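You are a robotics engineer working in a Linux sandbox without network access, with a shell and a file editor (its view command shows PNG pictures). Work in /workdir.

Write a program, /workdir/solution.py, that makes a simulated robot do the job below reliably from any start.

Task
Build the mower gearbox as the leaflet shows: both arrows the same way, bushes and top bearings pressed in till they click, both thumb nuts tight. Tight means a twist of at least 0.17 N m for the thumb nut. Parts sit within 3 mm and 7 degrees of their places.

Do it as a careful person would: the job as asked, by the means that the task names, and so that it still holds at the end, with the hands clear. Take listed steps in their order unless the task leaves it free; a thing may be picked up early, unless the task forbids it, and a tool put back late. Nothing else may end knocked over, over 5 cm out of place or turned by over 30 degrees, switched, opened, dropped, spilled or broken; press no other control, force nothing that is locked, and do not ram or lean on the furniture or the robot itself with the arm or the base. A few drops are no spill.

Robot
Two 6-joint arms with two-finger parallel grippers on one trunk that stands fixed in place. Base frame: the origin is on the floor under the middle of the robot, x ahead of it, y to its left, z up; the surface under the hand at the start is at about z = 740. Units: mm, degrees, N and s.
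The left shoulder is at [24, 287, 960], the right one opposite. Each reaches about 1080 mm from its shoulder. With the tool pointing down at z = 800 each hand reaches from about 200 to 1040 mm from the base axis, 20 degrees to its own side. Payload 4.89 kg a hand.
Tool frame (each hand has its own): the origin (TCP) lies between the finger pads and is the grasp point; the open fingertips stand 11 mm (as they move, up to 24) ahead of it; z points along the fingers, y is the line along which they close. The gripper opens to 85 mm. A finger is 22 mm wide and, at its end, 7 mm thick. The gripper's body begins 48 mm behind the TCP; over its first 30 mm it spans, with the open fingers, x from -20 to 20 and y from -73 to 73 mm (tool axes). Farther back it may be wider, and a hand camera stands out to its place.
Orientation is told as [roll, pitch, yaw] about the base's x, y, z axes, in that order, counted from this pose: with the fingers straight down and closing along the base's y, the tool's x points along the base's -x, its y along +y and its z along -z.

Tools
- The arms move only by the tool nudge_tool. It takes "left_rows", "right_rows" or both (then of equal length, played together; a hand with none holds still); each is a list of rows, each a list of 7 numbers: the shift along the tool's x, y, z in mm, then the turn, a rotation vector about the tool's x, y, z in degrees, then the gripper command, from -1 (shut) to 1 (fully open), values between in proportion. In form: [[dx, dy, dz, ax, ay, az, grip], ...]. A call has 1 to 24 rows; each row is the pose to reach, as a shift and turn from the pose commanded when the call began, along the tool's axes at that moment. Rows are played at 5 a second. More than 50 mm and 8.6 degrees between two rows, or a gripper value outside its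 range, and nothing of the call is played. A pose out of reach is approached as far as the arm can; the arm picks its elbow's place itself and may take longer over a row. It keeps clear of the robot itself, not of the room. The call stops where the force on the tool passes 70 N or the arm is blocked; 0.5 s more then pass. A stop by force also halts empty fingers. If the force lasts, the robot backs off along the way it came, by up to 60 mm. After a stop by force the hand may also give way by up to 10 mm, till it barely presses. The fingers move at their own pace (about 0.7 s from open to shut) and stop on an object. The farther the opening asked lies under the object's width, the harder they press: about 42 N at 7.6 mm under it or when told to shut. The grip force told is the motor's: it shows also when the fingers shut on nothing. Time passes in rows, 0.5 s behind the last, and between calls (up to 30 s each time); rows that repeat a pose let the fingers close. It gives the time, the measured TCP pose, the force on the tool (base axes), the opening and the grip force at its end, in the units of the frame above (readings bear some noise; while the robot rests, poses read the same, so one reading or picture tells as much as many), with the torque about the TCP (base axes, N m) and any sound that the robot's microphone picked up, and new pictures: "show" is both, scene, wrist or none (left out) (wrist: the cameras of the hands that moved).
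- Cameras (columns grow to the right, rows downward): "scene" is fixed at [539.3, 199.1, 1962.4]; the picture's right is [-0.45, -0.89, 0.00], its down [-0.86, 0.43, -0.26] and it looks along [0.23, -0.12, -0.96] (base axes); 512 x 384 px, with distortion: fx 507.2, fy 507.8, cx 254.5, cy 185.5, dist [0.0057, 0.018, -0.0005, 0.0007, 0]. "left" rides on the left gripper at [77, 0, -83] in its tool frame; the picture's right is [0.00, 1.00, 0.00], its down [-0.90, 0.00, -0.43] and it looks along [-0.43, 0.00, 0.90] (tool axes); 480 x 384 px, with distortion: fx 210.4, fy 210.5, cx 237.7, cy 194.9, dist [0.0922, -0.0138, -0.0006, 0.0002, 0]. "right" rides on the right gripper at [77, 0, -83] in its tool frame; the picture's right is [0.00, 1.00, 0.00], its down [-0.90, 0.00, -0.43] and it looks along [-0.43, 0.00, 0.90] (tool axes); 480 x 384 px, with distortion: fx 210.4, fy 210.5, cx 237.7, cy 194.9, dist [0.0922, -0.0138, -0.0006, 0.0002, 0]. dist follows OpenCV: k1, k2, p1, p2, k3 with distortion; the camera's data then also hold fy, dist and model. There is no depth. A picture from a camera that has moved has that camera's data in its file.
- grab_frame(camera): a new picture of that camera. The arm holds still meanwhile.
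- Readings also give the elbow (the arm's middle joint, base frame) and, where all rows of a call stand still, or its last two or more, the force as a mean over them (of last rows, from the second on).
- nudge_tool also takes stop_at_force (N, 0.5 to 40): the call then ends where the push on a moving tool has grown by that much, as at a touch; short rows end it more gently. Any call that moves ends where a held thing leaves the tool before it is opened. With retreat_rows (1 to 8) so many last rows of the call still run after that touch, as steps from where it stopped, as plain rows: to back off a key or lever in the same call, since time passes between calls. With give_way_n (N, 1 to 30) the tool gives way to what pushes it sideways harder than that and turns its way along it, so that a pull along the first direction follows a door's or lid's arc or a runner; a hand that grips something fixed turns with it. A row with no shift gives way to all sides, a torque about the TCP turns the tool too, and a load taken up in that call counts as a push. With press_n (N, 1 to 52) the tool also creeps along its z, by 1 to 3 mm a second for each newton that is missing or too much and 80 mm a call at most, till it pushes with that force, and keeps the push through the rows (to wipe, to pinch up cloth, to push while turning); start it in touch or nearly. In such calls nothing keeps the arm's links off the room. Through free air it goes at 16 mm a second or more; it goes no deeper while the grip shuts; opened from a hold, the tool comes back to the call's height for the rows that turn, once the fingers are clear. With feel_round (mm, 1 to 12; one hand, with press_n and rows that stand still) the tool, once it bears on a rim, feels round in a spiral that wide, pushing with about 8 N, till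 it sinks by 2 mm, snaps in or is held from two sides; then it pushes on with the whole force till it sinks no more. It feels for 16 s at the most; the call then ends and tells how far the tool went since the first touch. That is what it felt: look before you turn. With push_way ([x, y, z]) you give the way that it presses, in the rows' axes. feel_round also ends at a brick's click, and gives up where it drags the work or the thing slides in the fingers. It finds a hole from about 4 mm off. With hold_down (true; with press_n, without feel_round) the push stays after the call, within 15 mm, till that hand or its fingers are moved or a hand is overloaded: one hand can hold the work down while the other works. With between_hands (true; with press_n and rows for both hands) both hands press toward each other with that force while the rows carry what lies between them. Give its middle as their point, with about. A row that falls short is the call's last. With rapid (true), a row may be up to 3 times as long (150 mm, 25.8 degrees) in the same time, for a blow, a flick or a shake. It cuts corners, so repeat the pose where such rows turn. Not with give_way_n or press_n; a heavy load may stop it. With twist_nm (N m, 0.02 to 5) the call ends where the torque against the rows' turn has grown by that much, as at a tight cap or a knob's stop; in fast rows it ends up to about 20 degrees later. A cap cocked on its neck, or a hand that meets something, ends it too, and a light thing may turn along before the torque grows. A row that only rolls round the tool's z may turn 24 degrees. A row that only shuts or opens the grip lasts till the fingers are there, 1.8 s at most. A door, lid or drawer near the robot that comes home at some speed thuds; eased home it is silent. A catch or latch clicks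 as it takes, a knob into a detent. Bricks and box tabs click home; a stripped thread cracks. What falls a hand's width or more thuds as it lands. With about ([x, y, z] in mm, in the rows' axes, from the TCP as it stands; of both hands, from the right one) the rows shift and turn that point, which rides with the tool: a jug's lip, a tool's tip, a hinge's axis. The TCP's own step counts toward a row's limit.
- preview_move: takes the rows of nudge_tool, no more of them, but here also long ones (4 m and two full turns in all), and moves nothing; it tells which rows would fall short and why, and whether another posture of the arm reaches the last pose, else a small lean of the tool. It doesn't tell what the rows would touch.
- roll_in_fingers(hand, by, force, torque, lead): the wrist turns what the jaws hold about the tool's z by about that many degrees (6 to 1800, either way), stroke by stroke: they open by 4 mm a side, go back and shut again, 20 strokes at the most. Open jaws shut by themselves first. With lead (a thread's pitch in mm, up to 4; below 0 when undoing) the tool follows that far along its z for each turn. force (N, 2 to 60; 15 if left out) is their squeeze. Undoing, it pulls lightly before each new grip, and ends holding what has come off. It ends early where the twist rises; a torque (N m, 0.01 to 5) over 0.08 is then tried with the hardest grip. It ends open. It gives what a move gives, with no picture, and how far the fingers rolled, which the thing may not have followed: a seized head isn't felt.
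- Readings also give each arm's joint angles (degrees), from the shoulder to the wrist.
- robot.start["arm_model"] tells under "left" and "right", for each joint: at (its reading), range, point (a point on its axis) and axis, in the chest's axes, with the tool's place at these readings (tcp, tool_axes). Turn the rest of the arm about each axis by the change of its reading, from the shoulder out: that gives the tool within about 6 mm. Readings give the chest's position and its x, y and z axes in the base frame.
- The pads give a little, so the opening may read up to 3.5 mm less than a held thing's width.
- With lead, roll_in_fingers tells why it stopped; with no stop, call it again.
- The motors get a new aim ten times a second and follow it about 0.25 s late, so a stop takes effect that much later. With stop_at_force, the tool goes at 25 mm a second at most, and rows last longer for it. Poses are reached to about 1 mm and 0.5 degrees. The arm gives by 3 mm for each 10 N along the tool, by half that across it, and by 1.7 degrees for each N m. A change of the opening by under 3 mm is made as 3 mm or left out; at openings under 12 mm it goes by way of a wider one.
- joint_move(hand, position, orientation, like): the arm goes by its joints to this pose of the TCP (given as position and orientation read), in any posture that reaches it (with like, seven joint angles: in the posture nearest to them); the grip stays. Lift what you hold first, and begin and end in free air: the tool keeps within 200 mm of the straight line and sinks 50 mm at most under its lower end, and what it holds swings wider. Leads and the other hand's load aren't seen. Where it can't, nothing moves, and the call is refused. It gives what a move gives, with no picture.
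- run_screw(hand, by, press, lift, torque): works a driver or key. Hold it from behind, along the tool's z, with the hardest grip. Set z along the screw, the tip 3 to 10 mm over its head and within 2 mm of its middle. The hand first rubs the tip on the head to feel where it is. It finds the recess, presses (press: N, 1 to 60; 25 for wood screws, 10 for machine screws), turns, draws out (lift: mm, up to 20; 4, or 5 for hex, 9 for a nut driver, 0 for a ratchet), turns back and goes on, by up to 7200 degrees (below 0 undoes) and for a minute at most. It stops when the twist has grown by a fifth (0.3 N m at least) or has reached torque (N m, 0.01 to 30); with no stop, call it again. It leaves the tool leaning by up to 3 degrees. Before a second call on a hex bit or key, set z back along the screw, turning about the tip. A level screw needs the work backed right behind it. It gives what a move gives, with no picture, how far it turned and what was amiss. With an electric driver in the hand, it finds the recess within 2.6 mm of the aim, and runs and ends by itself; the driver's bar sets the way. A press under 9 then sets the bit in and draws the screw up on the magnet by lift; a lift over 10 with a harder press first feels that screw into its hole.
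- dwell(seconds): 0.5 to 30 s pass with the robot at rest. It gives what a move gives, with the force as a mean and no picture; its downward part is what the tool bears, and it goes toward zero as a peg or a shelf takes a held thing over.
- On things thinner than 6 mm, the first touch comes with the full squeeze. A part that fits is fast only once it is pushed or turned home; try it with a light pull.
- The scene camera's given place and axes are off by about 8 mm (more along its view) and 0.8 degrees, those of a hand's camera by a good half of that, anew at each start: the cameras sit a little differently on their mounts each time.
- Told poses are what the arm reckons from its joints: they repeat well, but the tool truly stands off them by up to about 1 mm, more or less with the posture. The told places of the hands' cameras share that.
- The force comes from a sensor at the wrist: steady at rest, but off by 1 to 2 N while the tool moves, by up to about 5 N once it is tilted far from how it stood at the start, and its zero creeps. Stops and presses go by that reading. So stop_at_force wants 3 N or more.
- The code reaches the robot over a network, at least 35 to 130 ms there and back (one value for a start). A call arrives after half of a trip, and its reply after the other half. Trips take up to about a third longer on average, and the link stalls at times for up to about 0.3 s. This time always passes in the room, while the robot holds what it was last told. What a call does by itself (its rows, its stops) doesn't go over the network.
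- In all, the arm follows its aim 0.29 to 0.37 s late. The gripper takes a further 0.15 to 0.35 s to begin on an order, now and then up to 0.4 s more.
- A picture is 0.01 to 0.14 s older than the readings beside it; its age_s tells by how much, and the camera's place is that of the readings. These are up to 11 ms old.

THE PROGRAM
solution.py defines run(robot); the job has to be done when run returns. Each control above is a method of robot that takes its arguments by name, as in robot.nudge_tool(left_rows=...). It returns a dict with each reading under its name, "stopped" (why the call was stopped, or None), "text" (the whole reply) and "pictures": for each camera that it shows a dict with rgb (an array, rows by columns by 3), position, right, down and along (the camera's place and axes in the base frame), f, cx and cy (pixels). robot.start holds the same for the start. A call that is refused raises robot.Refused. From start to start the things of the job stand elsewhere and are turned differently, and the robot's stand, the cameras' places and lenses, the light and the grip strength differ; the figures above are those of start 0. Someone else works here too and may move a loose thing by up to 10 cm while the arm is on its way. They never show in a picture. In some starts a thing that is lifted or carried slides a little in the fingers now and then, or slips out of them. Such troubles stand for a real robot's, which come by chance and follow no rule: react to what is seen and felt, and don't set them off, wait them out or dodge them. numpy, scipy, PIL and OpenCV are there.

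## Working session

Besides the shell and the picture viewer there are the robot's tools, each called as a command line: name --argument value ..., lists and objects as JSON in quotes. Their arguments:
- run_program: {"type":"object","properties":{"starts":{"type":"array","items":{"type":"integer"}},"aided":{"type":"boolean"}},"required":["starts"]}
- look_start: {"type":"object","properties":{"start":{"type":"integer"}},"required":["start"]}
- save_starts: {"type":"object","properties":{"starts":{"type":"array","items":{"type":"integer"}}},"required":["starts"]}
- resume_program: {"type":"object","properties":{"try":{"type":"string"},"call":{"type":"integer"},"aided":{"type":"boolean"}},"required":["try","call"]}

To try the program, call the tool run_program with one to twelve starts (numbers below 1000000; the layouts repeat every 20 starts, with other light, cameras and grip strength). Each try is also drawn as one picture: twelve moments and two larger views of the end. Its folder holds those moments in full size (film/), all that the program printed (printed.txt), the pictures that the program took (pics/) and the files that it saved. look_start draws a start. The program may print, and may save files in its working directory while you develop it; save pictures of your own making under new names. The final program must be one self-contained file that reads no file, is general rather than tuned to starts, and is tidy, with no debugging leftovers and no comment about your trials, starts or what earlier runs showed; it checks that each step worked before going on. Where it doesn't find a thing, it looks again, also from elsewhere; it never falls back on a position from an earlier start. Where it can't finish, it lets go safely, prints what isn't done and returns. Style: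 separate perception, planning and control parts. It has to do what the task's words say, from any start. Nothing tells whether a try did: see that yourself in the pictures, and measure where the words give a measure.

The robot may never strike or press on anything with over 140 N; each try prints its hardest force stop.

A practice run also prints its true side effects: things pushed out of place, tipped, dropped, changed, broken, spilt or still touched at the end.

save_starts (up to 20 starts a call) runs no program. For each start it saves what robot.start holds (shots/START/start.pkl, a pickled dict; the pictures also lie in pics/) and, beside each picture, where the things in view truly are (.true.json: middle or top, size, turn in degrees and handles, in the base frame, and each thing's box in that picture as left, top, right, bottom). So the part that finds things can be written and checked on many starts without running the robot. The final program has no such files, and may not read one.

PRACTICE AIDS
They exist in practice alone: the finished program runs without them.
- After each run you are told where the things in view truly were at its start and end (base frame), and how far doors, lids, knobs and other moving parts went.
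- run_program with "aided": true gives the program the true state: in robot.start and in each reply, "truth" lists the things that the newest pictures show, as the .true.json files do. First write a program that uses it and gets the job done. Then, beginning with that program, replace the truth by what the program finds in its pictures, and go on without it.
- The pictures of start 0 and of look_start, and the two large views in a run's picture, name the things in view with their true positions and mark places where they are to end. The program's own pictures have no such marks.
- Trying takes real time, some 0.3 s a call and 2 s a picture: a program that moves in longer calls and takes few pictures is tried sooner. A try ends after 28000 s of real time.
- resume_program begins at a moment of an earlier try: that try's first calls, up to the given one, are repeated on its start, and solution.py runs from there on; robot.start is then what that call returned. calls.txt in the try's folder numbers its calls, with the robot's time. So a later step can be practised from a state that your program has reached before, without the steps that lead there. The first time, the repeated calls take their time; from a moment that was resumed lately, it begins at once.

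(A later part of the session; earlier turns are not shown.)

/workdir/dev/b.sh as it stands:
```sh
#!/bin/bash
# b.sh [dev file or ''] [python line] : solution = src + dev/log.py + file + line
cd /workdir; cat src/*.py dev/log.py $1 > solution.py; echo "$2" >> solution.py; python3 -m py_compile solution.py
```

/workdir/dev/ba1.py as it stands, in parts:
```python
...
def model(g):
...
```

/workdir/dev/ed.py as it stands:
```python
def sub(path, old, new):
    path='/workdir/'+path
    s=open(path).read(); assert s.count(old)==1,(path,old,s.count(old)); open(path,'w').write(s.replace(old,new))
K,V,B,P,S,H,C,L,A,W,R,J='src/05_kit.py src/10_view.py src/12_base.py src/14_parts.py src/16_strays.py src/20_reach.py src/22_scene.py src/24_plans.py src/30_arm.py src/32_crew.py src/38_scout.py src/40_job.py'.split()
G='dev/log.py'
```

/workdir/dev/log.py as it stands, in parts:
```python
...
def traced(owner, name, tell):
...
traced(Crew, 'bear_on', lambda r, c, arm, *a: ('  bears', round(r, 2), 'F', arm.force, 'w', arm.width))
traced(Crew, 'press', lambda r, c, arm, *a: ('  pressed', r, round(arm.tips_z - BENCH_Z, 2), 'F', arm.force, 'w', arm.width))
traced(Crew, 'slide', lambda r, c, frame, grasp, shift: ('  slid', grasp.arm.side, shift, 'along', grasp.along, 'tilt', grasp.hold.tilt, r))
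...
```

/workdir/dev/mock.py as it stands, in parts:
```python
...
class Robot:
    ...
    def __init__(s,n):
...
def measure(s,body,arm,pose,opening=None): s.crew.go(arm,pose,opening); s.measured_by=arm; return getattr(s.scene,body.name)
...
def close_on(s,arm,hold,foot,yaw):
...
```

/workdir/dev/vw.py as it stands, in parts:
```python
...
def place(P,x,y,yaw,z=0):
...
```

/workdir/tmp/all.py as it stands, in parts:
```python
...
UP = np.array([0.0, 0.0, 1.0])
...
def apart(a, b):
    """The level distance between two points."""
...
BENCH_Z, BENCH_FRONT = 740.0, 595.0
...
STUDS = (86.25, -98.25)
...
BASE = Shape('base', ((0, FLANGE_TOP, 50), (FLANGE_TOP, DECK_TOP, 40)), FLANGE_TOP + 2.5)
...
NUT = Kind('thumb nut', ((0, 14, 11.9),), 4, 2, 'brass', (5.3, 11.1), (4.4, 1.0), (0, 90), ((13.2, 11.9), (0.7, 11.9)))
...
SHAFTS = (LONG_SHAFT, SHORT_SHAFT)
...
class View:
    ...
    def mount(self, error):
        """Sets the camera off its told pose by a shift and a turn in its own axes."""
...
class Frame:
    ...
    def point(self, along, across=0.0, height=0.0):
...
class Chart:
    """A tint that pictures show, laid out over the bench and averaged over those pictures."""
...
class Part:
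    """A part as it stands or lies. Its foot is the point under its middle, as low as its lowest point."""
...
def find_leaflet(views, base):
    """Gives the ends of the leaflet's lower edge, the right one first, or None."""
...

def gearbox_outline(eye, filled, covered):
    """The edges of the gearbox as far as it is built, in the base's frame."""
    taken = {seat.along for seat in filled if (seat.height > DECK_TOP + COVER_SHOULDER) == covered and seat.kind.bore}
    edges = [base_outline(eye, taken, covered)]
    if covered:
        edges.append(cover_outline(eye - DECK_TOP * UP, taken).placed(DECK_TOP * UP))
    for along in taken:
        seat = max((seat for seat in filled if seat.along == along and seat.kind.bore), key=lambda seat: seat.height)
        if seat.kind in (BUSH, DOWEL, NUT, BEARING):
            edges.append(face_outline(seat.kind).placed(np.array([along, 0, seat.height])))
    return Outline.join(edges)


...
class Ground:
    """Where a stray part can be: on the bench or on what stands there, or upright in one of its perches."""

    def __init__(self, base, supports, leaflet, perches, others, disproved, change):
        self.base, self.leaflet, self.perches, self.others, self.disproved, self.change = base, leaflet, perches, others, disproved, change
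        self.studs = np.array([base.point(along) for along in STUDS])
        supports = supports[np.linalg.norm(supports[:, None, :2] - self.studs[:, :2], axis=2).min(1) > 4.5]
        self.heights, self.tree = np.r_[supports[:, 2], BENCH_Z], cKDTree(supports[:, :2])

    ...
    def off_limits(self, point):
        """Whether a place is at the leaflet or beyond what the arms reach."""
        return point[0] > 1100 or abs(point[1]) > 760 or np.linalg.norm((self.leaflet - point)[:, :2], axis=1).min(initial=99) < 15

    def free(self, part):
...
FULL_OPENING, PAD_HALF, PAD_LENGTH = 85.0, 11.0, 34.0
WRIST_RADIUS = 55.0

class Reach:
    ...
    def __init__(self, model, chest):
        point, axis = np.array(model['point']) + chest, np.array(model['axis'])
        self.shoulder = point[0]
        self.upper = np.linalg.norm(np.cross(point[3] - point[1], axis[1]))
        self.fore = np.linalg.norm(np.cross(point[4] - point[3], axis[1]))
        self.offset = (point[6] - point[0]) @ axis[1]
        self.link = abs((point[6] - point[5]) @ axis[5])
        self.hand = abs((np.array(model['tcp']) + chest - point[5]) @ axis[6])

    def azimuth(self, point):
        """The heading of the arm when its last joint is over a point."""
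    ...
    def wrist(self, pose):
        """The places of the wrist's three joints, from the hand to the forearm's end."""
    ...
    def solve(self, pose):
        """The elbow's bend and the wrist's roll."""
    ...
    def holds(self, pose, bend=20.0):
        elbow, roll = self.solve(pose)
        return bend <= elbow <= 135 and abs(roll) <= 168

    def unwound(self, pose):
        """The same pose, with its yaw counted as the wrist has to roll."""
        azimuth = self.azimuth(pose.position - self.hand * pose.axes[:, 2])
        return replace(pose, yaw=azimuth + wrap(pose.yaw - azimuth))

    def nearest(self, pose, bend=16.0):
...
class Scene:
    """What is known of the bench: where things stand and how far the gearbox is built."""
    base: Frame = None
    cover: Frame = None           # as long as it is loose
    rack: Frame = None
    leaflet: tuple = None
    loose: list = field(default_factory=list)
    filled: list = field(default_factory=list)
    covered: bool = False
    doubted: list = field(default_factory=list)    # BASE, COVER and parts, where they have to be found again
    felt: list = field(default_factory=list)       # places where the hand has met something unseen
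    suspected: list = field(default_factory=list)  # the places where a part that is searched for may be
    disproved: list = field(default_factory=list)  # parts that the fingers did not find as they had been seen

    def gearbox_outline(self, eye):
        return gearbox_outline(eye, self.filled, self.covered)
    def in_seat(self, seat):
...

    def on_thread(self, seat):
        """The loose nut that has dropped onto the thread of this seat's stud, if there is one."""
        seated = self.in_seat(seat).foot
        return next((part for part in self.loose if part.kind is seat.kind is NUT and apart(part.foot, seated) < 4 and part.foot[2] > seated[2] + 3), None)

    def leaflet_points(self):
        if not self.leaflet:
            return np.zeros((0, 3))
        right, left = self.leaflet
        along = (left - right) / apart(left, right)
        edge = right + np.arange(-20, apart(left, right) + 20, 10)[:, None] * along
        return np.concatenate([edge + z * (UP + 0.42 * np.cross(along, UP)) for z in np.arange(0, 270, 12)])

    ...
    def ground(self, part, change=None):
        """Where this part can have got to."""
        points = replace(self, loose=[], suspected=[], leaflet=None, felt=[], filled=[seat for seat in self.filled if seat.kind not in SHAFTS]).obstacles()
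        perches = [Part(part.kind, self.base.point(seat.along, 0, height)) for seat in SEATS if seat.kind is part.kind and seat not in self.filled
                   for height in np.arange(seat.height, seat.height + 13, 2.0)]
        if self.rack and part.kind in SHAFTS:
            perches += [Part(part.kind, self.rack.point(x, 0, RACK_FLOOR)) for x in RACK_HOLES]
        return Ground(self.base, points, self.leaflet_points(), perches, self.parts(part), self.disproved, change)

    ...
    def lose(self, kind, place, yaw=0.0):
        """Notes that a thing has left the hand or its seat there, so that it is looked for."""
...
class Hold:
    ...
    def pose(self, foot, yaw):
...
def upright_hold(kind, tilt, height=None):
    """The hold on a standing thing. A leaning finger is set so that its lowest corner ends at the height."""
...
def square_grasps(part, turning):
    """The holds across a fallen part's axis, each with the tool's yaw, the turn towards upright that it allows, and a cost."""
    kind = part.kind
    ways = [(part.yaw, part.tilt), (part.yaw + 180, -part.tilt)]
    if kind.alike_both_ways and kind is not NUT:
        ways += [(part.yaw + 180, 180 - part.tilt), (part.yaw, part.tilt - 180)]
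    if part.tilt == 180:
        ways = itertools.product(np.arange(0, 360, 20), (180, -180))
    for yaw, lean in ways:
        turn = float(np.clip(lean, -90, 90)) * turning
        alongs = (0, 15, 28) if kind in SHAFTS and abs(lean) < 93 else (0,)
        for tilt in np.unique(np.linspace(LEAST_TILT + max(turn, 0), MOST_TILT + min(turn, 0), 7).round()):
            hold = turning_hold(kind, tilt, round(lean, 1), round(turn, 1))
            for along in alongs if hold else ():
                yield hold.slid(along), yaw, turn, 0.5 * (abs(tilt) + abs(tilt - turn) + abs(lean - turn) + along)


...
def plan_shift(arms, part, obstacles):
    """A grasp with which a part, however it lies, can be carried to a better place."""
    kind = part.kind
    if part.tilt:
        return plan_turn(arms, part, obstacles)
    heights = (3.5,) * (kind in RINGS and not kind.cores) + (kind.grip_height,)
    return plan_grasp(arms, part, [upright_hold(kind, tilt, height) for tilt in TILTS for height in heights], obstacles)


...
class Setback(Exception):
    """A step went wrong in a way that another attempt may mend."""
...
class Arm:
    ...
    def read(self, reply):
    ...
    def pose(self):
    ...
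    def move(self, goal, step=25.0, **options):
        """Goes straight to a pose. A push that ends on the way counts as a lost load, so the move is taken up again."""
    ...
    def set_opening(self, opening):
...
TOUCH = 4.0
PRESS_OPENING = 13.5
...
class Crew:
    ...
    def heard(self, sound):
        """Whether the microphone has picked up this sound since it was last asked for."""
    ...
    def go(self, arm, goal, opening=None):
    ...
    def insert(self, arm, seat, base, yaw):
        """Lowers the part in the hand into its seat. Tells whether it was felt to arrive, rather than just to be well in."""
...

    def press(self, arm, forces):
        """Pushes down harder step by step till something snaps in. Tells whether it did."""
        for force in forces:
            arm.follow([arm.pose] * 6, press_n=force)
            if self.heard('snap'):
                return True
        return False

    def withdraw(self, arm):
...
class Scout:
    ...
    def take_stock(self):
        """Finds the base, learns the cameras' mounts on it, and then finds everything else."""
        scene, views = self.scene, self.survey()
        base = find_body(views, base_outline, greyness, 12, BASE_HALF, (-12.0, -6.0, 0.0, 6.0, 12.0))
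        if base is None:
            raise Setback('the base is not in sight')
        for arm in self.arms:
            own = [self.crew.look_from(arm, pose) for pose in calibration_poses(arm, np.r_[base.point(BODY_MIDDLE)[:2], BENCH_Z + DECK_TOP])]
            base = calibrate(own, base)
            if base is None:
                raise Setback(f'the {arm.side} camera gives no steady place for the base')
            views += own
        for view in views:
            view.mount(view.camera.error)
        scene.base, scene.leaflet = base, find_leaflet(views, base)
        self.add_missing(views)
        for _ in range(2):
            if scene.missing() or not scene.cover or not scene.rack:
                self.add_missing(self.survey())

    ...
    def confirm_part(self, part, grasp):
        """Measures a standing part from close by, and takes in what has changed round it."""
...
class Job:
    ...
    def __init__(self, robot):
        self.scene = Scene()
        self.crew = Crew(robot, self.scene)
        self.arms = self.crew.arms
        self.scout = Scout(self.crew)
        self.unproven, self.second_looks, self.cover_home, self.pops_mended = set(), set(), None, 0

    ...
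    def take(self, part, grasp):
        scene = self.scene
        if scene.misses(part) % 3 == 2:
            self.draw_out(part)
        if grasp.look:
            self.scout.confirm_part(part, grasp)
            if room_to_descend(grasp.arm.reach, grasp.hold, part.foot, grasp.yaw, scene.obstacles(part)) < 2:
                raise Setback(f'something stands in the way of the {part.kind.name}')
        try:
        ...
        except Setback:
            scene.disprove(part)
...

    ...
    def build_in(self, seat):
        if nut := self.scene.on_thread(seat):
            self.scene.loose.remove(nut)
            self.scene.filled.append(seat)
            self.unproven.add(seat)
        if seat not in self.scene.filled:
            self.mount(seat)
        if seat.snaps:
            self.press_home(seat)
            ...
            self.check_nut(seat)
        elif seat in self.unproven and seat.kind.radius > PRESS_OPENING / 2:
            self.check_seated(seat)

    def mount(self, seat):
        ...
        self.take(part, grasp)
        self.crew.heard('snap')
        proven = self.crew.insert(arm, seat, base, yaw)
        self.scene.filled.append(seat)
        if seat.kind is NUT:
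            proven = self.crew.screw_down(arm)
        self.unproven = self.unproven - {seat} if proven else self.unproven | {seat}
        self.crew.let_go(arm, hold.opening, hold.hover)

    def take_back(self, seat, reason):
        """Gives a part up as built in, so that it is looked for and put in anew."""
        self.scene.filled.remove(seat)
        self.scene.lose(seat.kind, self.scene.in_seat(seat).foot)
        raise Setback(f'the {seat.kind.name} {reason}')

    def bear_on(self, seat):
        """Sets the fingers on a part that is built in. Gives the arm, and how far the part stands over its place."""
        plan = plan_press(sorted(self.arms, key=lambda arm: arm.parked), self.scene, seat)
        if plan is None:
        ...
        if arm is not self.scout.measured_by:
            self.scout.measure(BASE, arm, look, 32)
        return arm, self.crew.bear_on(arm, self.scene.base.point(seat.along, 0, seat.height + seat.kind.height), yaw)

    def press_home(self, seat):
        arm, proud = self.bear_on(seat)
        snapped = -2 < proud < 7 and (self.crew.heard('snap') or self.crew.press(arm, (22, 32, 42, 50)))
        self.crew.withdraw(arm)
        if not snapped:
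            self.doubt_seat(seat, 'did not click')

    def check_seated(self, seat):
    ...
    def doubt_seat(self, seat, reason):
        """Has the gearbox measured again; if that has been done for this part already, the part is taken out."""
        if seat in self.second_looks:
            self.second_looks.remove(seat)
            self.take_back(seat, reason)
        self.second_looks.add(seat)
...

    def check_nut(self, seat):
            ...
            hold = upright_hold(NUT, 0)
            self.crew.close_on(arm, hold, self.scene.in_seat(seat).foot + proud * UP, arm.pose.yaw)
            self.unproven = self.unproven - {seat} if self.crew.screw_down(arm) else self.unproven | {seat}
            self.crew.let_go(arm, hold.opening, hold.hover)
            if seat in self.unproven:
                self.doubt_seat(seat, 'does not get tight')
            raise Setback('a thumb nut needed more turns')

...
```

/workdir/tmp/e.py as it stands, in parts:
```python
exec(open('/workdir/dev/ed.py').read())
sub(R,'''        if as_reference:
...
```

```bash
cd /workdir; timeout 400 python3 dev/wy.py; sed -n 255,268p runs/030_start9/notes.txt | cut -c1-220; grep -n "^ *18[34][0-9]\b" runs/030_start9/calls.txt | head -20 | cut -c1-200
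```

```text
left (0, 0) 50.0 676.0
left (40, -80) -30.0 622.0
left (-35, 60) 110.0 719.0
right (0, 0) -655.0 -60.0
right (40, -80) -718.0 -140.0
right (-35, 60) -611.0 0.0
0 parts -326.0 596.0 base -93.0 wrist -595.0 676.0
1 parts -407.0 318.0 base -38.0 wrist -595.0 595.0
2 parts -460.0 400.0 base -42.0 wrist -615.0 595.0
3 parts -362.0 331.0 base -40.0 wrist -595.0 595.0
4 parts -416.0 446.0 base -29.0 wrist -595.0 595.0
5 parts -539.0 319.0 base -8.0 wrist -640.0 595.0
6 parts -335.0 400.0 base -52.0 wrist -595.0 595.0
7 parts -221.0 662.0 base 81.0 wrist -595.0 773.0
8 parts -306.0 446.0 base 45.0 wrist -595.0 617.0
9 parts -412.0 348.0 base -157.0 wrist -595.0 595.0
10 parts -364.0 564.0 base 83.0 wrist -595.0 707.0
11 parts -504.0 444.0 base 4.0 wrist -606.0 595.0
12 parts -490.0 419.0 base -39.0 wrist -595.0 595.0
13 parts -473.0 384.0 base -94.0 wrist -631.0 595.0
14 parts -335.0 444.0 base 33.0 wrist -595.0 605.0
15 parts -372.0 372.0 base -74.0 wrist -595.0 595.0
16 parts -346.0 382.0 base -84.0 wrist -595.0 595.0
17 parts -345.0 458.0 base 47.0 wrist -595.0 595.0
18 parts -249.0 540.0 base 50.0 wrist -595.0 681.0
19 parts -395.0 508.0 base -3.0 wrist -595.0 621.0
[1673 3467]   examined 3 spacer [731.8 548.2 740. ] yaw 86 tilt 99 0.27 0.42 truth ([868.0, -153.0, 772.0], 0)
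[1679 3479]   body [ 824.92 -156.34  740.49] 3.79 moved [0.1  0.07 0.49] -0.03 0.69 208
[1681 3483]   locate spacer None moved False
[1681 3483] PRINT spacer: the spacer is not where it was
[1691 3501]   strays spacer 3 last [ 744.75 -260.5   740.  ] [('spacer [ 745.5 -260.8  740. ] yaw 0 tilt 0', 0.38, 0.96), ('spacer [ 957. -123.  740.] yaw 117 tilt 93', 0.65, 0.99), ('spacer [ 626.  -374.5  740. ] yaw 60
[1697 3518]   examined 3 spacer [ 745.  -261.5  740. ] yaw 0 tilt 0 0.22 0.5 truth ([868.0, -153.0, 772.0], 0)
[1703 3532]   examined 3 spacer [ 953.2 -129.8  740. ] yaw 11 tilt 90 0.15 -0.17 truth ([868.0, -153.0, 772.0], 0)
[1752 3597]   strays spacer 24 last [ 744.75 -260.5   740.  ] [('spacer [ 745.5 -260.5  740. ] yaw 0 tilt 0', 0.34, 0.88)]
[1758 3618]   strays spacer 3 last [ 744.75 -260.5   740.  ] [('spacer [ 745.  -258.8  740. ] yaw 0 tilt 0', 0.41, 0.98), ('spacer [ 626.2 -374.2  740. ] yaw 0 tilt 0', 0.28, 0.81), ('spacer [1000.2 -113.   740. ] yaw 12
[1765 3639]   examined 3 spacer [ 621.2 -379.   740. ] yaw 0 tilt 0 0.19 0.51 truth ([868.0, -153.0, 772.0], 0)
[1771 3653]   examined 3 spacer [ 994.5 -100.   740. ] yaw 169 tilt 99 0.07 -0.41 truth ([868.0, -153.0, 772.0], 0)
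[1820 3717]   strays spacer 24 last [ 744.75 -260.5   740.  ] [('spacer [ 744.2 -260.8  740. ] yaw 0 tilt 0', 0.35, 0.9), ('spacer [ 925.8 -368.   781.9] yaw -6 tilt 97', 0.27, 0.74), ('spacer [1043.   599.8  742. ] yaw 
[1827 3740]   examined 3 spacer [ 927.8 -370.2  782.7] yaw 20 tilt 103 0.17 0.27 truth ([868.0, -153.0, 772.0], 0)
[1827 3740]   examined 24 spacer [1042.5  600.   743.2] yaw 134 tilt 87 0.31 0.7 truth ([868.0, -153.0, 772.0], 0)
1830:1830 3748.6 s nudge_tool
1831:1831 3750.7 s nudge_tool
1832:1832 3752.1 s nudge_tool
1833:1833 3754.7 s nudge_tool
1834:1834 3758.2 s nudge_tool
1835:1835 3758.2 s grab_frame
1836:1836 3761.8 s nudge_tool
1837:1837 3762.9 s nudge_tool
1838:1838 3766.2 s nudge_tool
1839:1839 3766.2 s grab_frame
1840:1840 3771.1 s nudge_tool
1841:1841 3771.2 s grab_frame
1842:1842 3773.3 s nudge_tool
1843:1843 3773.3 s grab_frame
1844:1844 3778.6 s nudge_tool
1845:1845 3780.0 s nudge_tool
1846:1846 3781.3 s nudge_tool
1847:1847 3782.3 s nudge_tool
1848:1848 3784.3 s nudge_tool
1849:1849 3785.7 s nudge_tool
```

```bash
cd /workdir; cat > tmp/e31.py <<'EOF'
exec(open('/workdir/dev/ed.py').read())
# bench ends
sub(P, '''def gearbox_outline(eye, filled, covered):''', '''def find_bench_ends(views):
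    """Gives the y of the bench's right and left end. Beyond them the pictures show grey floor and wall."""
    chart = Chart(views, greyness, BENCH_Z)
    wooden = (chart.seen & (chart.values < 0.5))[(chart.XS > 650) & (chart.XS < 950)].mean(0)
    beyond = chart.YS[wooden < 0.3]
    return beyond[beyond < -450].max(initial=chart.YS[0]), beyond[beyond > 450].min(initial=chart.YS[-1])


def gearbox_outline(eye, filled, covered):''')
sub(S, '''    def __init__(self, base, supports, leaflet, perches, others, disproved, change):
        self.base, self.leaflet, self.perches, self.others, self.disproved, self.change = base, leaflet, perches, others, disproved, change
''', '''    def __init__(self, base, ends, supports, leaflet, perches, others, disproved, change):
        self.base, self.ends, self.leaflet = base, ends, leaflet
        self.perches, self.others, self.disproved, self.change = perches, others, disproved, change
''')
sub(S, '''        """Whether a place is at the leaflet or beyond what the arms reach."""
        return point[0] > 1100 or abs(point[1]) > 760 or np.linalg.norm((self.leaflet - point)[:, :2], axis=1).min(initial=99) < 15
''', '''        """Whether a place is at the leaflet, off the bench or beyond what the arms reach."""
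        on_bench = point[0] < 1100 and max(self.ends[0] + 8, -760) < point[1] < min(self.ends[1] - 8, 760)
        return not on_bench or np.linalg.norm((self.leaflet - point)[:, :2], axis=1).min(initial=99) < 15
''')
sub(H, "WRIST_RADIUS = 55.0", "WRIST_RADIUS, WRIST_OVERHANG = 55.0, 140.0")
sub(H, '''        self.hand = abs((np.array(model['tcp']) + chest - point[5]) @ axis[6])
''', '''        self.hand = abs((np.array(model['tcp']) + chest - point[5]) @ axis[6])
        self.bench_ends = -np.inf, np.inf
''')
sub(H, '''        elbow, roll = self.solve(pose)
        return bend <= elbow <= 135 and abs(roll) <= 168
''', '''        elbow, roll = self.solve(pose)
        return bend <= elbow <= 135 and abs(roll) <= 168 and self.clear_of_walls(pose)

    def clear_of_walls(self, pose):
        """A wall may stand near the bench, so the wrist goes only a little beyond its ends."""
        right, left = self.bench_ends
        return all(right - WRIST_OVERHANG < y < left + WRIST_OVERHANG for y in self.wrist(pose)[:, 1])
''')
sub(C, '''    leaflet: tuple = None
''', '''    leaflet: tuple = None
    bench_ends: tuple = None
''')
sub(C, "return Ground(self.base, points,", "return Ground(self.base, self.bench_ends, points,")
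sub(C, "np.arange(-20, apart(left, right) + 20, 10)", "np.arange(-50, apart(left, right) + 50, 10)")
sub(R, '''        scene.base, scene.leaflet = base, find_leaflet(views, base)
''', '''        scene.base, scene.leaflet, scene.bench_ends = base, find_leaflet(views, base), find_bench_ends(views)
        for arm in self.arms:
            arm.reach.bench_ends = scene.bench_ends
''')
# parts at their seat
sub(C, '''    def on_thread(self, seat):
        """The loose nut that has dropped onto the thread of this seat's stud, if there is one."""
        seated = self.in_seat(seat).foot
        return next((part for part in self.loose if part.kind is seat.kind is NUT and apart(part.foot, seated) < 4 and part.foot[2] > seated[2] + 3), None)
''', '''    def dropped_at(self, seat):
        """The loose part that may have dropped into this seat, if there is one."""
        seated = self.in_seat(seat).foot
        return next((part for part in self.loose if part.kind is seat.kind and not part.tilt and apart(part.foot, seated) < 10), None)

    def pin_through(self, part):
        """The foot of a loose part that sits on a stud or a shaft, set right on its axis; else None."""
        pins = STUDS + tuple(seat.along for seat in self.filled if seat.kind in SHAFTS)
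        feet = [np.r_[self.base.point(along)[:2], part.foot[2]] for along in pins]
        return next((foot for foot in feet if apart(foot, part.foot) < 4), None)
''')
sub(L, "ways = itertools.product(np.arange(0, 360, 20), (180, -180))", "ways = itertools.product(np.arange(0, 360, 10), (180, -180))")
sub(L, "(kind.grip_height,)\n", "(kind.grip_height, kind.grip_height + 2.5)\n")
sub(W, '''    def press(self, arm, forces):''', '''    def gauge(self, arm, seat, base, yaw):
        """Shuts the fingers just over a seat and then in it. Tells for both whether they found the part's width."""
        foot, found = base.point(seat.along, 0, seat.height), []
        holds = [upright_hold(seat.kind, 0, height) for height in (seat.kind.height + 2, seat.kind.grip_height)]
        over = holds[0].pose(base.point(seat.along, 0, seat.entries[0] + 8), yaw)
        self.go(arm, over, holds[0].opening)
        for hold in holds:
            if arm.move(hold.pose(foot, yaw), 3.5, stop_at_force=TOUCH):
                arm.set_opening(0)
            found.append(abs(arm.width - hold.width) < 2.5)
            arm.set_opening(hold.opening)
        arm.move(over, 10)
        return found

    def press(self, arm, forces):''')
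sub(J, "self.unproven, self.second_looks, self.cover_home, self.pops_mended = set(), set(), None, 0",
       """self.unproven = set()        # seats whose part was not felt to arrive
        self.second_looks = set()    # seats that have failed a check once
        self.rejected = set()        # seats whose part has to come out again
        self.cover_home, self.pops_mended = None, 0""")
sub(J, '''        if grasp.look:
            self.scout.confirm_part(part, grasp)
''', '''        if grasp.look and (foot := scene.pin_through(part)) is not None:
            part.foot = foot
        elif grasp.look:
            self.scout.confirm_part(part, grasp)
''')
sub(J, '''        if nut := self.scene.on_thread(seat):
            self.scene.loose.remove(nut)
            self.scene.filled.append(seat)
            self.unproven.add(seat)
        if seat not in self.scene.filled:
            self.mount(seat)
''', '''        if seat not in self.scene.filled and not self.adopt(seat):
            self.mount(seat)
''')
sub(J, '''        elif seat in self.unproven and seat.kind.radius > PRESS_OPENING / 2:
            self.check_seated(seat)
''', '''        elif seat in self.unproven:
            self.check_seated(seat)

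    def adopt(self, seat):
        """Counts a part that has dropped at its seat as built in, till a check by touch tells otherwise. Tells whether there is one."""
        scene, part = self.scene, self.scene.dropped_at(seat)
        on_thread = part and seat.kind is NUT and part.foot[2] > BENCH_Z + seat.height + 3
        if not part or (seat in self.rejected and not on_thread):
            return False
        scene.loose.remove(part)
        scene.doubted[:] = [thing for thing in scene.doubted if thing is not part]
        scene.filled.append(seat)
        self.unproven.add(seat)
        self.second_looks.add(seat)
        return True
''')
sub(J, '''        self.crew.heard('snap')
        proven = self.crew.insert(arm, seat, base, yaw)
''', '''        self.crew.heard('snap')
        self.rejected.discard(seat)
        try:
            proven = self.crew.insert(arm, seat, base, yaw)
        except Setback:
            self.adopt(seat)
            raise
''')
sub(J, '''    def take_back(self, seat, reason):
        """Gives a part up as built in, so that it is looked for and put in anew."""
        self.scene.filled.remove(seat)
        self.scene.lose(seat.kind, self.scene.in_seat(seat).foot)
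        raise Setback(f'the {seat.kind.name} {reason}')

    def bear_on(self, seat):
        """Sets the fingers on a part that is built in. Gives the arm, and how far the part stands over its place."""
        plan = plan_press''', '''    def take_back(self, seat, reason, stuck_at=None):
        """Gives a part up as built in, so that it is put in anew. It is looked for, unless the height where it has stuck is known."""
        scene = self.scene
        scene.filled.remove(seat)
        self.second_looks.discard(seat)
        self.rejected.add(seat)
        if stuck_at:
            scene.loose.append(Part(seat.kind, scene.base.point(seat.along, 0, stuck_at)))
        else:
            scene.lose(seat.kind, scene.in_seat(seat).foot)
        raise Setback(f'the {seat.kind.name} {reason}')

    def arm_for(self, seat):
        """An arm that reaches a seat upright and has measured the gearbox, and its tool's yaw."""
        plan = plan_press''')
sub(J, '''            self.scout.measure(BASE, arm, look, 32)
        return arm, self.crew.bear_on''', '''            self.scout.measure(BASE, arm, look, 32)
        return arm, yaw

    def bear_on(self, seat):
        """Sets the fingers on a part that is built in. Gives the arm, and how far the part stands over its place."""
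        arm, yaw = self.arm_for(seat)
        return arm, self.crew.bear_on''')
sub(J, '''        arm, proud = self.bear_on(seat)
        self.crew.withdraw(arm)
        if abs(proud) > 2:
            self.doubt_seat(seat, 'is not down in its place')
''', '''        arm, yaw = self.arm_for(seat)
        proud, present = self.crew.gauge(arm, seat, self.scene.base, yaw)
        if proud and seat.teeth:
            self.take_back(seat, 'rests on the teeth of its neighbour', seat.teeth)
        if proud or not present:
            self.doubt_seat(seat, 'is not down in its place')
''')
sub(J, '''        if seat in self.second_looks:
            self.second_looks.remove(seat)
            self.take_back''', '''        if seat in self.second_looks:
            self.take_back''')
sub(J, '''            self.crew.close_on(arm, hold, self.scene.in_seat(seat).foot + proud * UP, arm.pose.yaw)
''', '''            try:
                self.crew.close_on(arm, hold, self.scene.in_seat(seat).foot + proud * UP, arm.pose.yaw)
            except Setback:
                self.doubt_seat(seat, 'is not on its stud')
''')
EOF
python3 tmp/e31.py; grep -n "leaflet" dev/mock.py dev/rec.py dev/d4.py; grep -n "Ground(\|\.ground(" dev/*.py
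```

```text
dev/mock.py:38:    sc.leaflet=(np.array([1085.,-200,740]),np.array([1075.,250,740]))
dev/d4.py:8:    sc=scene_of(st); part=sc.loose[st['search'][2]]; g=sc.ground(part); t0=time.process_time()
dev/d5.py:6:    sc=scene_of(st); part=sc.loose[st['search'][2]]; g=sc.ground(part)
dev/d6.py:7:            k,c,t=C[run,n]; sc=scene_of(st); g=sc.ground(sc.loose[st['search'][2]])
dev/d9.py:7:    sc=scene_of(st); part=sc.loose[st['search'][2]]; g=sc.ground(part)
dev/s1.py:11:    t=time.time(); r=find_strays(vs,BUSH,last,sc.ground(Part(BUSH,last))); print(time.time()-t)
```

```bash
cd /workdir; python3 - <<'EOF'
exec(open('/workdir/dev/ed.py').read())
sub(C, "bench_ends: tuple = None", "bench_ends: tuple = (-np.inf, np.inf)")
sub(G, "traced(Crew, 'press',", "traced(Crew, 'gauge', lambda r, c, arm, seat, *a: ('  gauged', seat.kind.name, r))\ntraced(globals(), 'find_bench_ends', lambda r, v: ('  bench ends', r))\ntraced(Job, 'adopt', lambda r, j, seat: ('  adopt', seat.kind.name, r))\ntraced(Crew, 'press',")
EOF
(timeout 500 python3 dev/mock.py 0 1 2 3 4 5 6 7 8 9 > tmp/m0.txt 2>&1 &) ; timeout 500 python3 dev/mock.py 10 11 12 13 14 15 16 17 18 19 > tmp/m1.txt 2>&1; sleep 5; cat tmp/m0.txt tmp/m1.txt | cut -c1-200
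```

```text
== 10 The gearbox is built.
   r12* r22* l80[-80 -40] l22 l22 l22 l12 r12/-10 l10 l10 l10 l18 l22/-10 l22 l22 l42/-32[-80  50] l42 r23 r23 r24 r24 r24 r22 clock 1047 cpu 14
== 11 The gearbox is built.
   l22 l22 r22/-10 r12 l12 l10 l10 l10 l18 l22 l22 l22 r42 r23 r23/-28* r23 r24 r24 r24/-10 r22 clock 982 cpu 8
== 12 The gearbox is built.
   l22* l23* l80/-8[-150   90] l22 l22 l22 l12 l12 l10 l10 l10/-10 l18 l22 l22 l22 r42 r23 l23 l24 r24 l24/-10 r22 clock 1031 cpu 9
== 13 The gearbox is built.
   l22* l80[-30  30] l22 l22 l22/-28* l22 l12 r12/-28* r12 l10 l10 l10 l18 l22 l22 l22 r42 r23 l23/-10* l23 l24 l24 r24 r22 clock 1078 cpu 12
== 14 The gearbox is built.
   r22* r24* l80[-100  -30] l22 l22 l22/-28* l22 l12 l12 l10 l10 l10 l18 l22 l22 l22 r42 r23 r23 r24 r24 r24/-10 r22 clock 1042 cpu 12
== 15 The gearbox is built.
   l22* l22* r80[-80  60] l22 l22 l22/-10 l12 r12/-10 l10 l10 l10/-10 l18 l22 l22 l22 r42 r23 r23 r24 l24 r24/-19 r22 clock 1027 cpu 11
== 16 The gearbox is built.
   l22* l22* r80[-120   90] l22 l22 l22 l12 l12/-10 l10 l10 l10/-10 l18 l22 l22 l22 r42 r23 r23/-10* r23 r24 r24 r24/-28* r24 r22 clock 1055 cpu 10
== 17 The gearbox is built.
   r23* r24* l80[-10 -30] l22 r22 r22/-10 r12 l12 l10 l10 l10 l18 l22/-28* l22 l22 l22 r42 r23 r23 r24 r24 r24 r22 clock 1050 cpu 13
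== 18 The gearbox is built.
   l18* l24* l24* l80[-50 -50] l22 l22 l22/-19 l12 l12/-10 l10 l10 l10 l18 l22 l22 l22/-19 r42/-8 r23 r23/-19* r23 r24 r24 r24 r22 clock 1055 cpu 14
== 19 The gearbox is built.
   r80[-120   10] l22 l22 l22 l12 l12 l10 l10 l10 l18 l22 l22 l22 r42/-16 r23 r23/-10* r23 r24 r24 r24 r22 clock 1024 cpu 10
```

```bash
cd /workdir; sleep 20; cat tmp/m0.txt | cut -c1-200
```

```text
== 0 The gearbox is built.
   l22/-10* l23* r80[-140   80] r22 r22 l22 l12 l12/-10 l10 l10 l10 l18 l22 l22 l22 r42 r23 l23 l24 r24 r24 r22 clock 1046 cpu 10
== 1 The gearbox is built.
   l80[-40  50] l22 l22 l22/-10 l12 r12/-28* l12 l10/-19 l10/-28 l10/-36 l18 l22 l22 l22 r42 r23 r23 r24 r24 r24 r22 clock 1009 cpu 12
== 2 The gearbox is built.
   r12* r23* r24* r80[-180  -50] l22 l22 l22 l12 l12 l10 l10 l10 l18 l22 l22/-28* l22 l22 r42 r23 r23 r24 r24 r24 r22 clock 1067 cpu 12
== 3 The gearbox is built.
   r22* r12* r22* r24* l80[-70  20] l22 l22 l22/-19 l12 l12 l10 l10/-10 l10/-10 l18 l22 l22 l22 r42 r23 r23 r24 r24 r24 r22 clock 1037 cpu 15
== 4 The gearbox is built.
   l22* r80[-140  -70] r22 l22 l22/-10 l12 l12 l10 l10 l10 l18 l22 l22 l22 r42 r23/-19* r23 r23/-10* r23 r24 r24 r24 r22 clock 1051 cpu 11
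== 5 The gearbox is built.
   l80[-70  10] l22 l22 l22 r12 r12 l10 l10 l10/-10 l18/-28* l18 l22/-10 l22 l22/-19 r42 r23 r23 r24 r24 l24 r22 clock 1032 cpu 12
== 6 The gearbox is built.
   l80[-60  80] l22 l22 r22/-19 l12 r12/-19* r12 l10/-10 l10/-10 l10/-10 l18 l22 l22 l22 r42 r23 r23 r24 r24 l24/-10 l22 clock 1026 cpu 11
== 7 The gearbox is built.
   l80[-20   0] l22 l22 l22/-10 l12 l12 l10 l10 l10 l18 l22 l22 l22 r42/-16 r23 l23 r24 r24 r24 r22 clock 993 cpu 10
== 8 The gearbox is built.
   l24* l24* l80[-50 -30] l22 l22 l22/-28* l22 l12 l12 l10 l10 l10 l18/-10 l22 l22 l22 r42 r23 r23 r24 r24 r24 r22 clock 1041 cpu 14
== 9 The gearbox is built.
   r22 l22/-19 l22/-10 r12 r12/-10 r10/-10 r10/-10 r10/-10 r18 l22/-10 r22 r22 r42/-8 r23 r23 r24 r24 r24/-19 r22 clock 1010 cpu 11
```

```bash
cd /workdir; dev/b.sh dev/near.py "NEAR.update(p=0.0, low=0.95, stroke=0.0)"; cp -r src tmp/src_031
```

```text
(no output)
```

run_program --starts '[12,13]' --aided true

```text
start 12: the program ran to its end; ended at 1641 s after 751 calls; force stops 0; side effects: none; picture: runs/031_start12/film.png
truly, at the start (base frame, mm): gearbox base middle [912.0, -39.0, 783.0], turned -41.0 degrees; long shaft middle [921.0, 330.0, 793.0], turned -62.0 degrees; short shaft middle [940.0, 295.0, 783.0], turned -62.0 degrees; short shaft middle [958.0, 259.0, 783.0], turned -62.0 degrees; gear spacer middle [643.0, 419.0, 746.0], turned 99.0 degrees; large gear middle [821.0, 359.0, 752.0], turned 38.0 degrees; double gear middle [654.0, 103.0, 756.0], turned -164.0 degrees; small gear middle [734.0, 375.0, 750.0], turned -105.0 degrees; gearbox cover middle [940.0, -348.0, 768.0], turned 126.0 degrees; hollow dowel middle [770.0, 166.0, 751.0], turned -114.0 degrees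; hollow dowel middle [764.0, 252.0, 751.0], turned 133.0 degrees; belt pulley middle [749.0, -490.0, 751.0], turned 171.0 degrees; bronze bush middle [732.0, -38.0, 749.0], turned 95.0 degrees; bronze bush middle [812.0, 190.0, 749.0], turned 7.0 degrees; bronze bush middle [715.0, 225.0, 749.0], turned -89.0 degrees; top bearing middle [658.0, -128.0, 748.0], turned 59.0 degrees
truly, at the end (base frame, mm): gearbox base middle [768.0, 45.0, 783.0], turned -41.0 degrees; gearbox cover middle [769.0, 45.0, 786.0], turned -40.0 degrees; belt pulley middle [732.0, 76.0, 835.0], turned 170.0 degrees; top bearing middle [797.0, 21.0, 815.0], turned 64.0 degrees; top bearing middle [764.0, 48.0, 815.0], turned -143.0 degrees; thumb nut middle [838.0, -15.0, 821.0], turned -156.0 degrees; thumb nut middle [698.0, 105.0, 821.0], turned 172.0 degrees
bush: the bush has slipped out of the fingers (low)
bush: the bush has slipped out of the fingers (low)
bush: the bush has slipped out of the fingers (low)
dowel: the dowel has slipped out of the fingers (low)
long shaft: the long shaft has slipped out of the fingers (low)
short shaft: the short shaft has slipped out of the fingers (low)
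short shaft: the short shaft has slipped out of the fingers (low)
spacer: the spacer is not where it was
spacer: the spacer has slipped out of the fingers (low)
large gear: the large gear has slipped out of the fingers (low)
double gear: the double gear is not where it was
double gear: the double gear has slipped out of the fingers (low)
small gear: the small gear has slipped out of the fingers (low)
small gear: the small gear rests on the teeth of its neighbour
cover: the cover has slipped out of the fingers (low)
thumb nut: the thumb nut has slipped out of the fingers (low)
thumb nut: a thumb nut needed more turns
thumb nut: the thumb nut has slipped out of the fingers (low)
thumb nut: a thumb nut needed more turns
top bearing: the top bearing has slipped out of the fingers (low)
top bearing: the top bearing has slipped out of the fingers (low)
pulley: the pulley has slipped out of the fingers (low)
The gearbox is built.
clock 1641.4 cpu 75

start 13: the program ran to its end; ended at 1979 s after 875 calls; force stops 0; side effects: none; picture: runs/031_start13/film.png
truly, at the start (base frame, mm): gearbox base middle [760.0, -94.0, 783.0], turned 88.0 degrees; long shaft middle [874.0, 190.0, 793.0], turned -110.0 degrees; short shaft middle [861.0, 152.0, 783.0], turned -110.0 degrees; short shaft middle [847.0, 115.0, 783.0], turned -110.0 degrees; gear spacer middle [632.0, 384.0, 746.0], turned 59.0 degrees; large gear middle [747.0, 87.0, 752.0], turned -157.0 degrees; double gear middle [759.0, 326.0, 756.0], turned -38.0 degrees; small gear middle [849.0, 363.0, 750.0], turned 46.0 degrees; gearbox cover middle [922.0, -415.0, 768.0], turned 26.0 degrees; hollow dowel middle [937.0, 304.0, 751.0], turned -145.0 degrees; hollow dowel middle [1007.0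, -43.0, 751.0], turned 27.0 degrees; belt pulley middle [683.0, -473.0, 751.0], turned -61.0 degrees; bronze bush middle [942.0, 223.0, 749.0], turned -152.0 degrees; bronze bush middle [659.0, 321.0, 749.0], turned -118.0 degrees; bronze bush middle [1001.0, 78.0, 749.0], turned -61.0 degrees; top bearing middle [891.0, -143.0, 748.0], turned -124.0 degrees
truly, at the end (base frame, mm): gearbox base middle [711.0, -85.0, 783.0], turned 88.0 degrees; long shaft middle [710.0, -134.0, 794.0], turned -62.0 degrees; short shaft middle [713.0, -48.0, 784.0], turned 29.0 degrees; short shaft middle [711.0, -90.0, 784.0], turned -54.0 degrees; large gear middle [713.0, -47.0, 778.0], turned 160.0 degrees; double gear middle [711.0, -91.0, 782.0], turned -48.0 degrees; small gear middle [710.0, -134.0, 788.0], turned -117.0 degrees; gearbox cover middle [711.0, -84.0, 786.0], turned 88.0 degrees; belt pulley middle [710.0, -133.0, 835.0], turned 86.0 degrees; top bearing middle [709.0, -133.0, 815.0], turned -119.0 degrees; top bearing middle [711.0, -90.0, 815.0], turned -74.0 degrees; top bearing middle [712.0, -47.0, 815.0], turned 159.0 degrees; thumb nut middle [715.0, 7.0, 821.0], turned -104.0 degrees; thumb nut middle [708.0, -177.0, 821.0], turned 27.0 degrees
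bush: the bush has slipped out of the fingers
bush: the bush has slipped out of the fingers (low)
bush: the bush has slipped out of the fingers (low)
bush: the bush has slipped out of the fingers (low)
dowel: the dowel has slipped out of the fingers (low)
long shaft: the long shaft has slipped out of the fingers (low)
short shaft: the short shaft has slipped out of the fingers (low)
short shaft: the short shaft has slipped out of the fingers (low)
spacer: the spacer has slipped out of the fingers
large gear: the large gear has slipped out of the fingers (low)
double gear: the double gear has slipped out of the fingers (low)
small gear: the small gear has slipped out of the fingers (low)
small gear: the small gear rests on the teeth of its neighbour
small gear: the small gear is not where it was
cover: the cover has slipped out of the fingers (low)
cover: the cover has slipped out of the fingers
thumb nut: the thumb nut has slipped out of the fingers (low)
thumb nut: a thumb nut needed more turns
thumb nut: the thumb nut has slipped out of the fingers (low)
thumb nut: a thumb nut needed more turns
top bearing: the top bearing has slipped out of the fingers (low)
top bearing: the top bearing has slipped out of the fingers (low)
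top bearing: the top bearing has slipped out of the fingers (low)
pulley: the pulley has slipped out of the fingers
The gearbox is built.
clock 1978.7 cpu 106
```

```bash
cd /workdir; for s in 12 13; do echo == $s; grep -n "gauged\|PRINT\|bench ends\|adopt .* True\|pressed" runs/031_start$s/notes.txt | cut -c1-130 | head -90; done
```

```text
== 12
4:[91 127]   bench ends (-820.0, 725.0)
22:[132 223]   adopt bush True
23:[132 223] PRINT bush: the bush has slipped out of the fingers (low)
26:[139 236]   pressed True 25.8 F [-8.3  3.6 32.6] w 11.9
34:[160 268]   adopt bush True
35:[160 268] PRINT bush: the bush has slipped out of the fingers (low)
38:[166 278]   pressed True 25.52 F [-4.   3.3 21.1] w 14.0
46:[187 309]   adopt bush True
47:[187 309] PRINT bush: the bush has slipped out of the fingers (low)
50:[193 320]   pressed True 25.72 F [-6.5  2.6 21.1] w 13.7
58:[214 355]   adopt dowel True
59:[214 355] PRINT dowel: the dowel has slipped out of the fingers (low)
60:[224 375]   gauged dowel [False, True]
74:[260 443]   adopt long shaft True
75:[260 443] PRINT long shaft: the long shaft has slipped out of the fingers (low)
76:[269 458]   gauged long shaft [False, True]
84:[287 488]   adopt short shaft True
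85:[287 488] PRINT short shaft: the short shaft has slipped out of the fingers (low)
86:[296 504]   gauged short shaft [False, True]
94:[314 533]   adopt short shaft True
95:[314 533] PRINT short shaft: the short shaft has slipped out of the fingers (low)
96:[323 547]   gauged short shaft [False, True]
107:[343 584] PRINT spacer: the spacer is not where it was
118:[376 650]   adopt spacer True
119:[376 650] PRINT spacer: the spacer has slipped out of the fingers (low)
120:[385 669]   gauged spacer [False, True]
130:[403 702]   adopt large gear True
131:[403 702] PRINT large gear: the large gear has slipped out of the fingers (low)
132:[412 719]   gauged large gear [False, True]
139:[420 732] PRINT double gear: the double gear is not where it was
150:[452 816]   adopt double gear True
151:[452 816] PRINT double gear: the double gear has slipped out of the fingers (low)
152:[461 833]   gauged double gear [False, True]
160:[479 863]   adopt small gear True
161:[479 863] PRINT small gear: the small gear has slipped out of the fingers (low)
162:[488 881]   gauged small gear [True, False]
163:[488 881] PRINT small gear: the small gear rests on the teeth of its neighbour
178:[532 969] PRINT cover: the cover has slipped out of the fingers (low)
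189:[571 1041]   adopt thumb nut True
190:[571 1041] PRINT thumb nut: the thumb nut has slipped out of the fingers (low)
195:[588 1214] PRINT thumb nut: a thumb nut needed more turns
204:[614 1260]   adopt thumb nut True
205:[614 1260] PRINT thumb nut: the thumb nut has slipped out of the fingers (low)
210:[631 1433] PRINT thumb nut: a thumb nut needed more turns
219:[657 1480]   adopt top bearing True
220:[657 1480] PRINT top bearing: the top bearing has slipped out of the fingers (low)
223:[664 1492]   pressed True 82.4 F [-5.9 -6.9 31.6] w 12.2
231:[685 1527]   adopt top bearing True
232:[685 1527] PRINT top bearing: the top bearing has slipped out of the fingers (low)
235:[691 1537]   pressed True 82.62 F [-4.1 -4.  22.4] w 14.0
244:[718 1583]   pressed True 82.6 F [-3.  -1.6 32.8] w 12.2
253:[741 1623]   adopt pulley True
254:[741 1623] PRINT pulley: the pulley has slipped out of the fingers (low)
255:[750 1637]   gauged pulley [False, True]
257:[750 1637] PRINT The gearbox is built.
258:[751 1641] PRINT clock 1641.4 cpu 75
== 13
4:[91 136]   bench ends (-775.0, 677.0)
16:[116 202] PRINT bush: the bush has slipped out of the fingers
33:[187 363]   adopt bush True
34:[187 363] PRINT bush: the bush has slipped out of the fingers (low)
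37:[193 373]   pressed True 25.03 F [-4.1  3.8 21.7] w 14.4
45:[215 411]   adopt bush True
46:[215 411] PRINT bush: the bush has slipped out of the fingers (low)
49:[221 422]   pressed True 25.12 F [-5.8  4.5 23. ] w 13.9
61:[254 482]   adopt bush True
62:[254 482] PRINT bush: the bush has slipped out of the fingers (low)
65:[260 493]   pressed True 25.42 F [-2.9  1.9 22.9] w 13.9
73:[282 536]   adopt dowel True
74:[282 536] PRINT dowel: the dowel has slipped out of the fingers (low)
75:[292 556]   gauged dowel [False, True]
94:[345 665]   adopt long shaft True
95:[345 665] PRINT long shaft: the long shaft has slipped out of the fingers (low)
96:[354 681]   gauged long shaft [False, True]
104:[372 712]   adopt short shaft True
105:[372 712] PRINT short shaft: the short shaft has slipped out of the fingers (low)
106:[381 727]   gauged short shaft [False, True]
114:[399 760]   adopt short shaft True
115:[399 760] PRINT short shaft: the short shaft has slipped out of the fingers (low)
116:[408 776]   gauged short shaft [False, True]
124:[424 805] PRINT spacer: the spacer has slipped out of the fingers
139:[474 905]   adopt large gear True
140:[474 905] PRINT large gear: the large gear has slipped out of the fingers (low)
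141:[483 924]   gauged large gear [False, True]
149:[502 957]   adopt double gear True
150:[502 957] PRINT double gear: the double gear has slipped out of the fingers (low)
151:[511 975]   gauged double gear [False, True]
159:[530 1011]   adopt small gear True
160:[530 1011] PRINT small gear: the small gear has slipped out of the fingers (low)
161:[539 1030]   gauged small gear [True, False]
162:[539 1030] PRINT small gear: the small gear rests on the teeth of its neighbour
169:[556 1060] PRINT small gear: the small gear is not where it was
183:[606 1177] PRINT cover: the cover has slipped out of the fingers (low)
187:[625 1213] PRINT cover: the cover has slipped out of the fingers
198:[663 1287]   adopt thumb nut True
199:[663 1287] PRINT thumb nut: the thumb nut has slipped out of the fingers (low)
204:[680 1469] PRINT thumb nut: a thumb nut needed more turns
213:[707 1514]   adopt thumb nut True
214:[707 1514] PRINT thumb nut: the thumb nut has slipped out of the fingers (low)
219:[724 1695] PRINT thumb nut: a thumb nut needed more turns
228:[750 1741]   adopt top bearing True
229:[750 1741] PRINT top bearing: the top bearing has slipped out of the fingers (low)
232:[757 1754]   pressed True 82.82 F [-6.2 -1.6 32. ] w 13.9
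240:[778 1788]   adopt top bearing True
241:[778 1788] PRINT top bearing: the top bearing has slipped out of the fingers (low)
244:[784 1799]   pressed True 83.12 F [-4.5 -1.7 19.5] w 13.9
256:[817 1858]   adopt top bearing True
257:[817 1858] PRINT top bearing: the top bearing has slipped out of the fingers (low)
260:[823 1869]   pressed True 83.0 F [-5.9 -3.4 23.1] w 12.0
268:[842 1900] PRINT pulley: the pulley has slipped out of the fingers
277:[874 1975] PRINT The gearbox is built.
278:[875 1979] PRINT clock 1978.7 cpu 106
```

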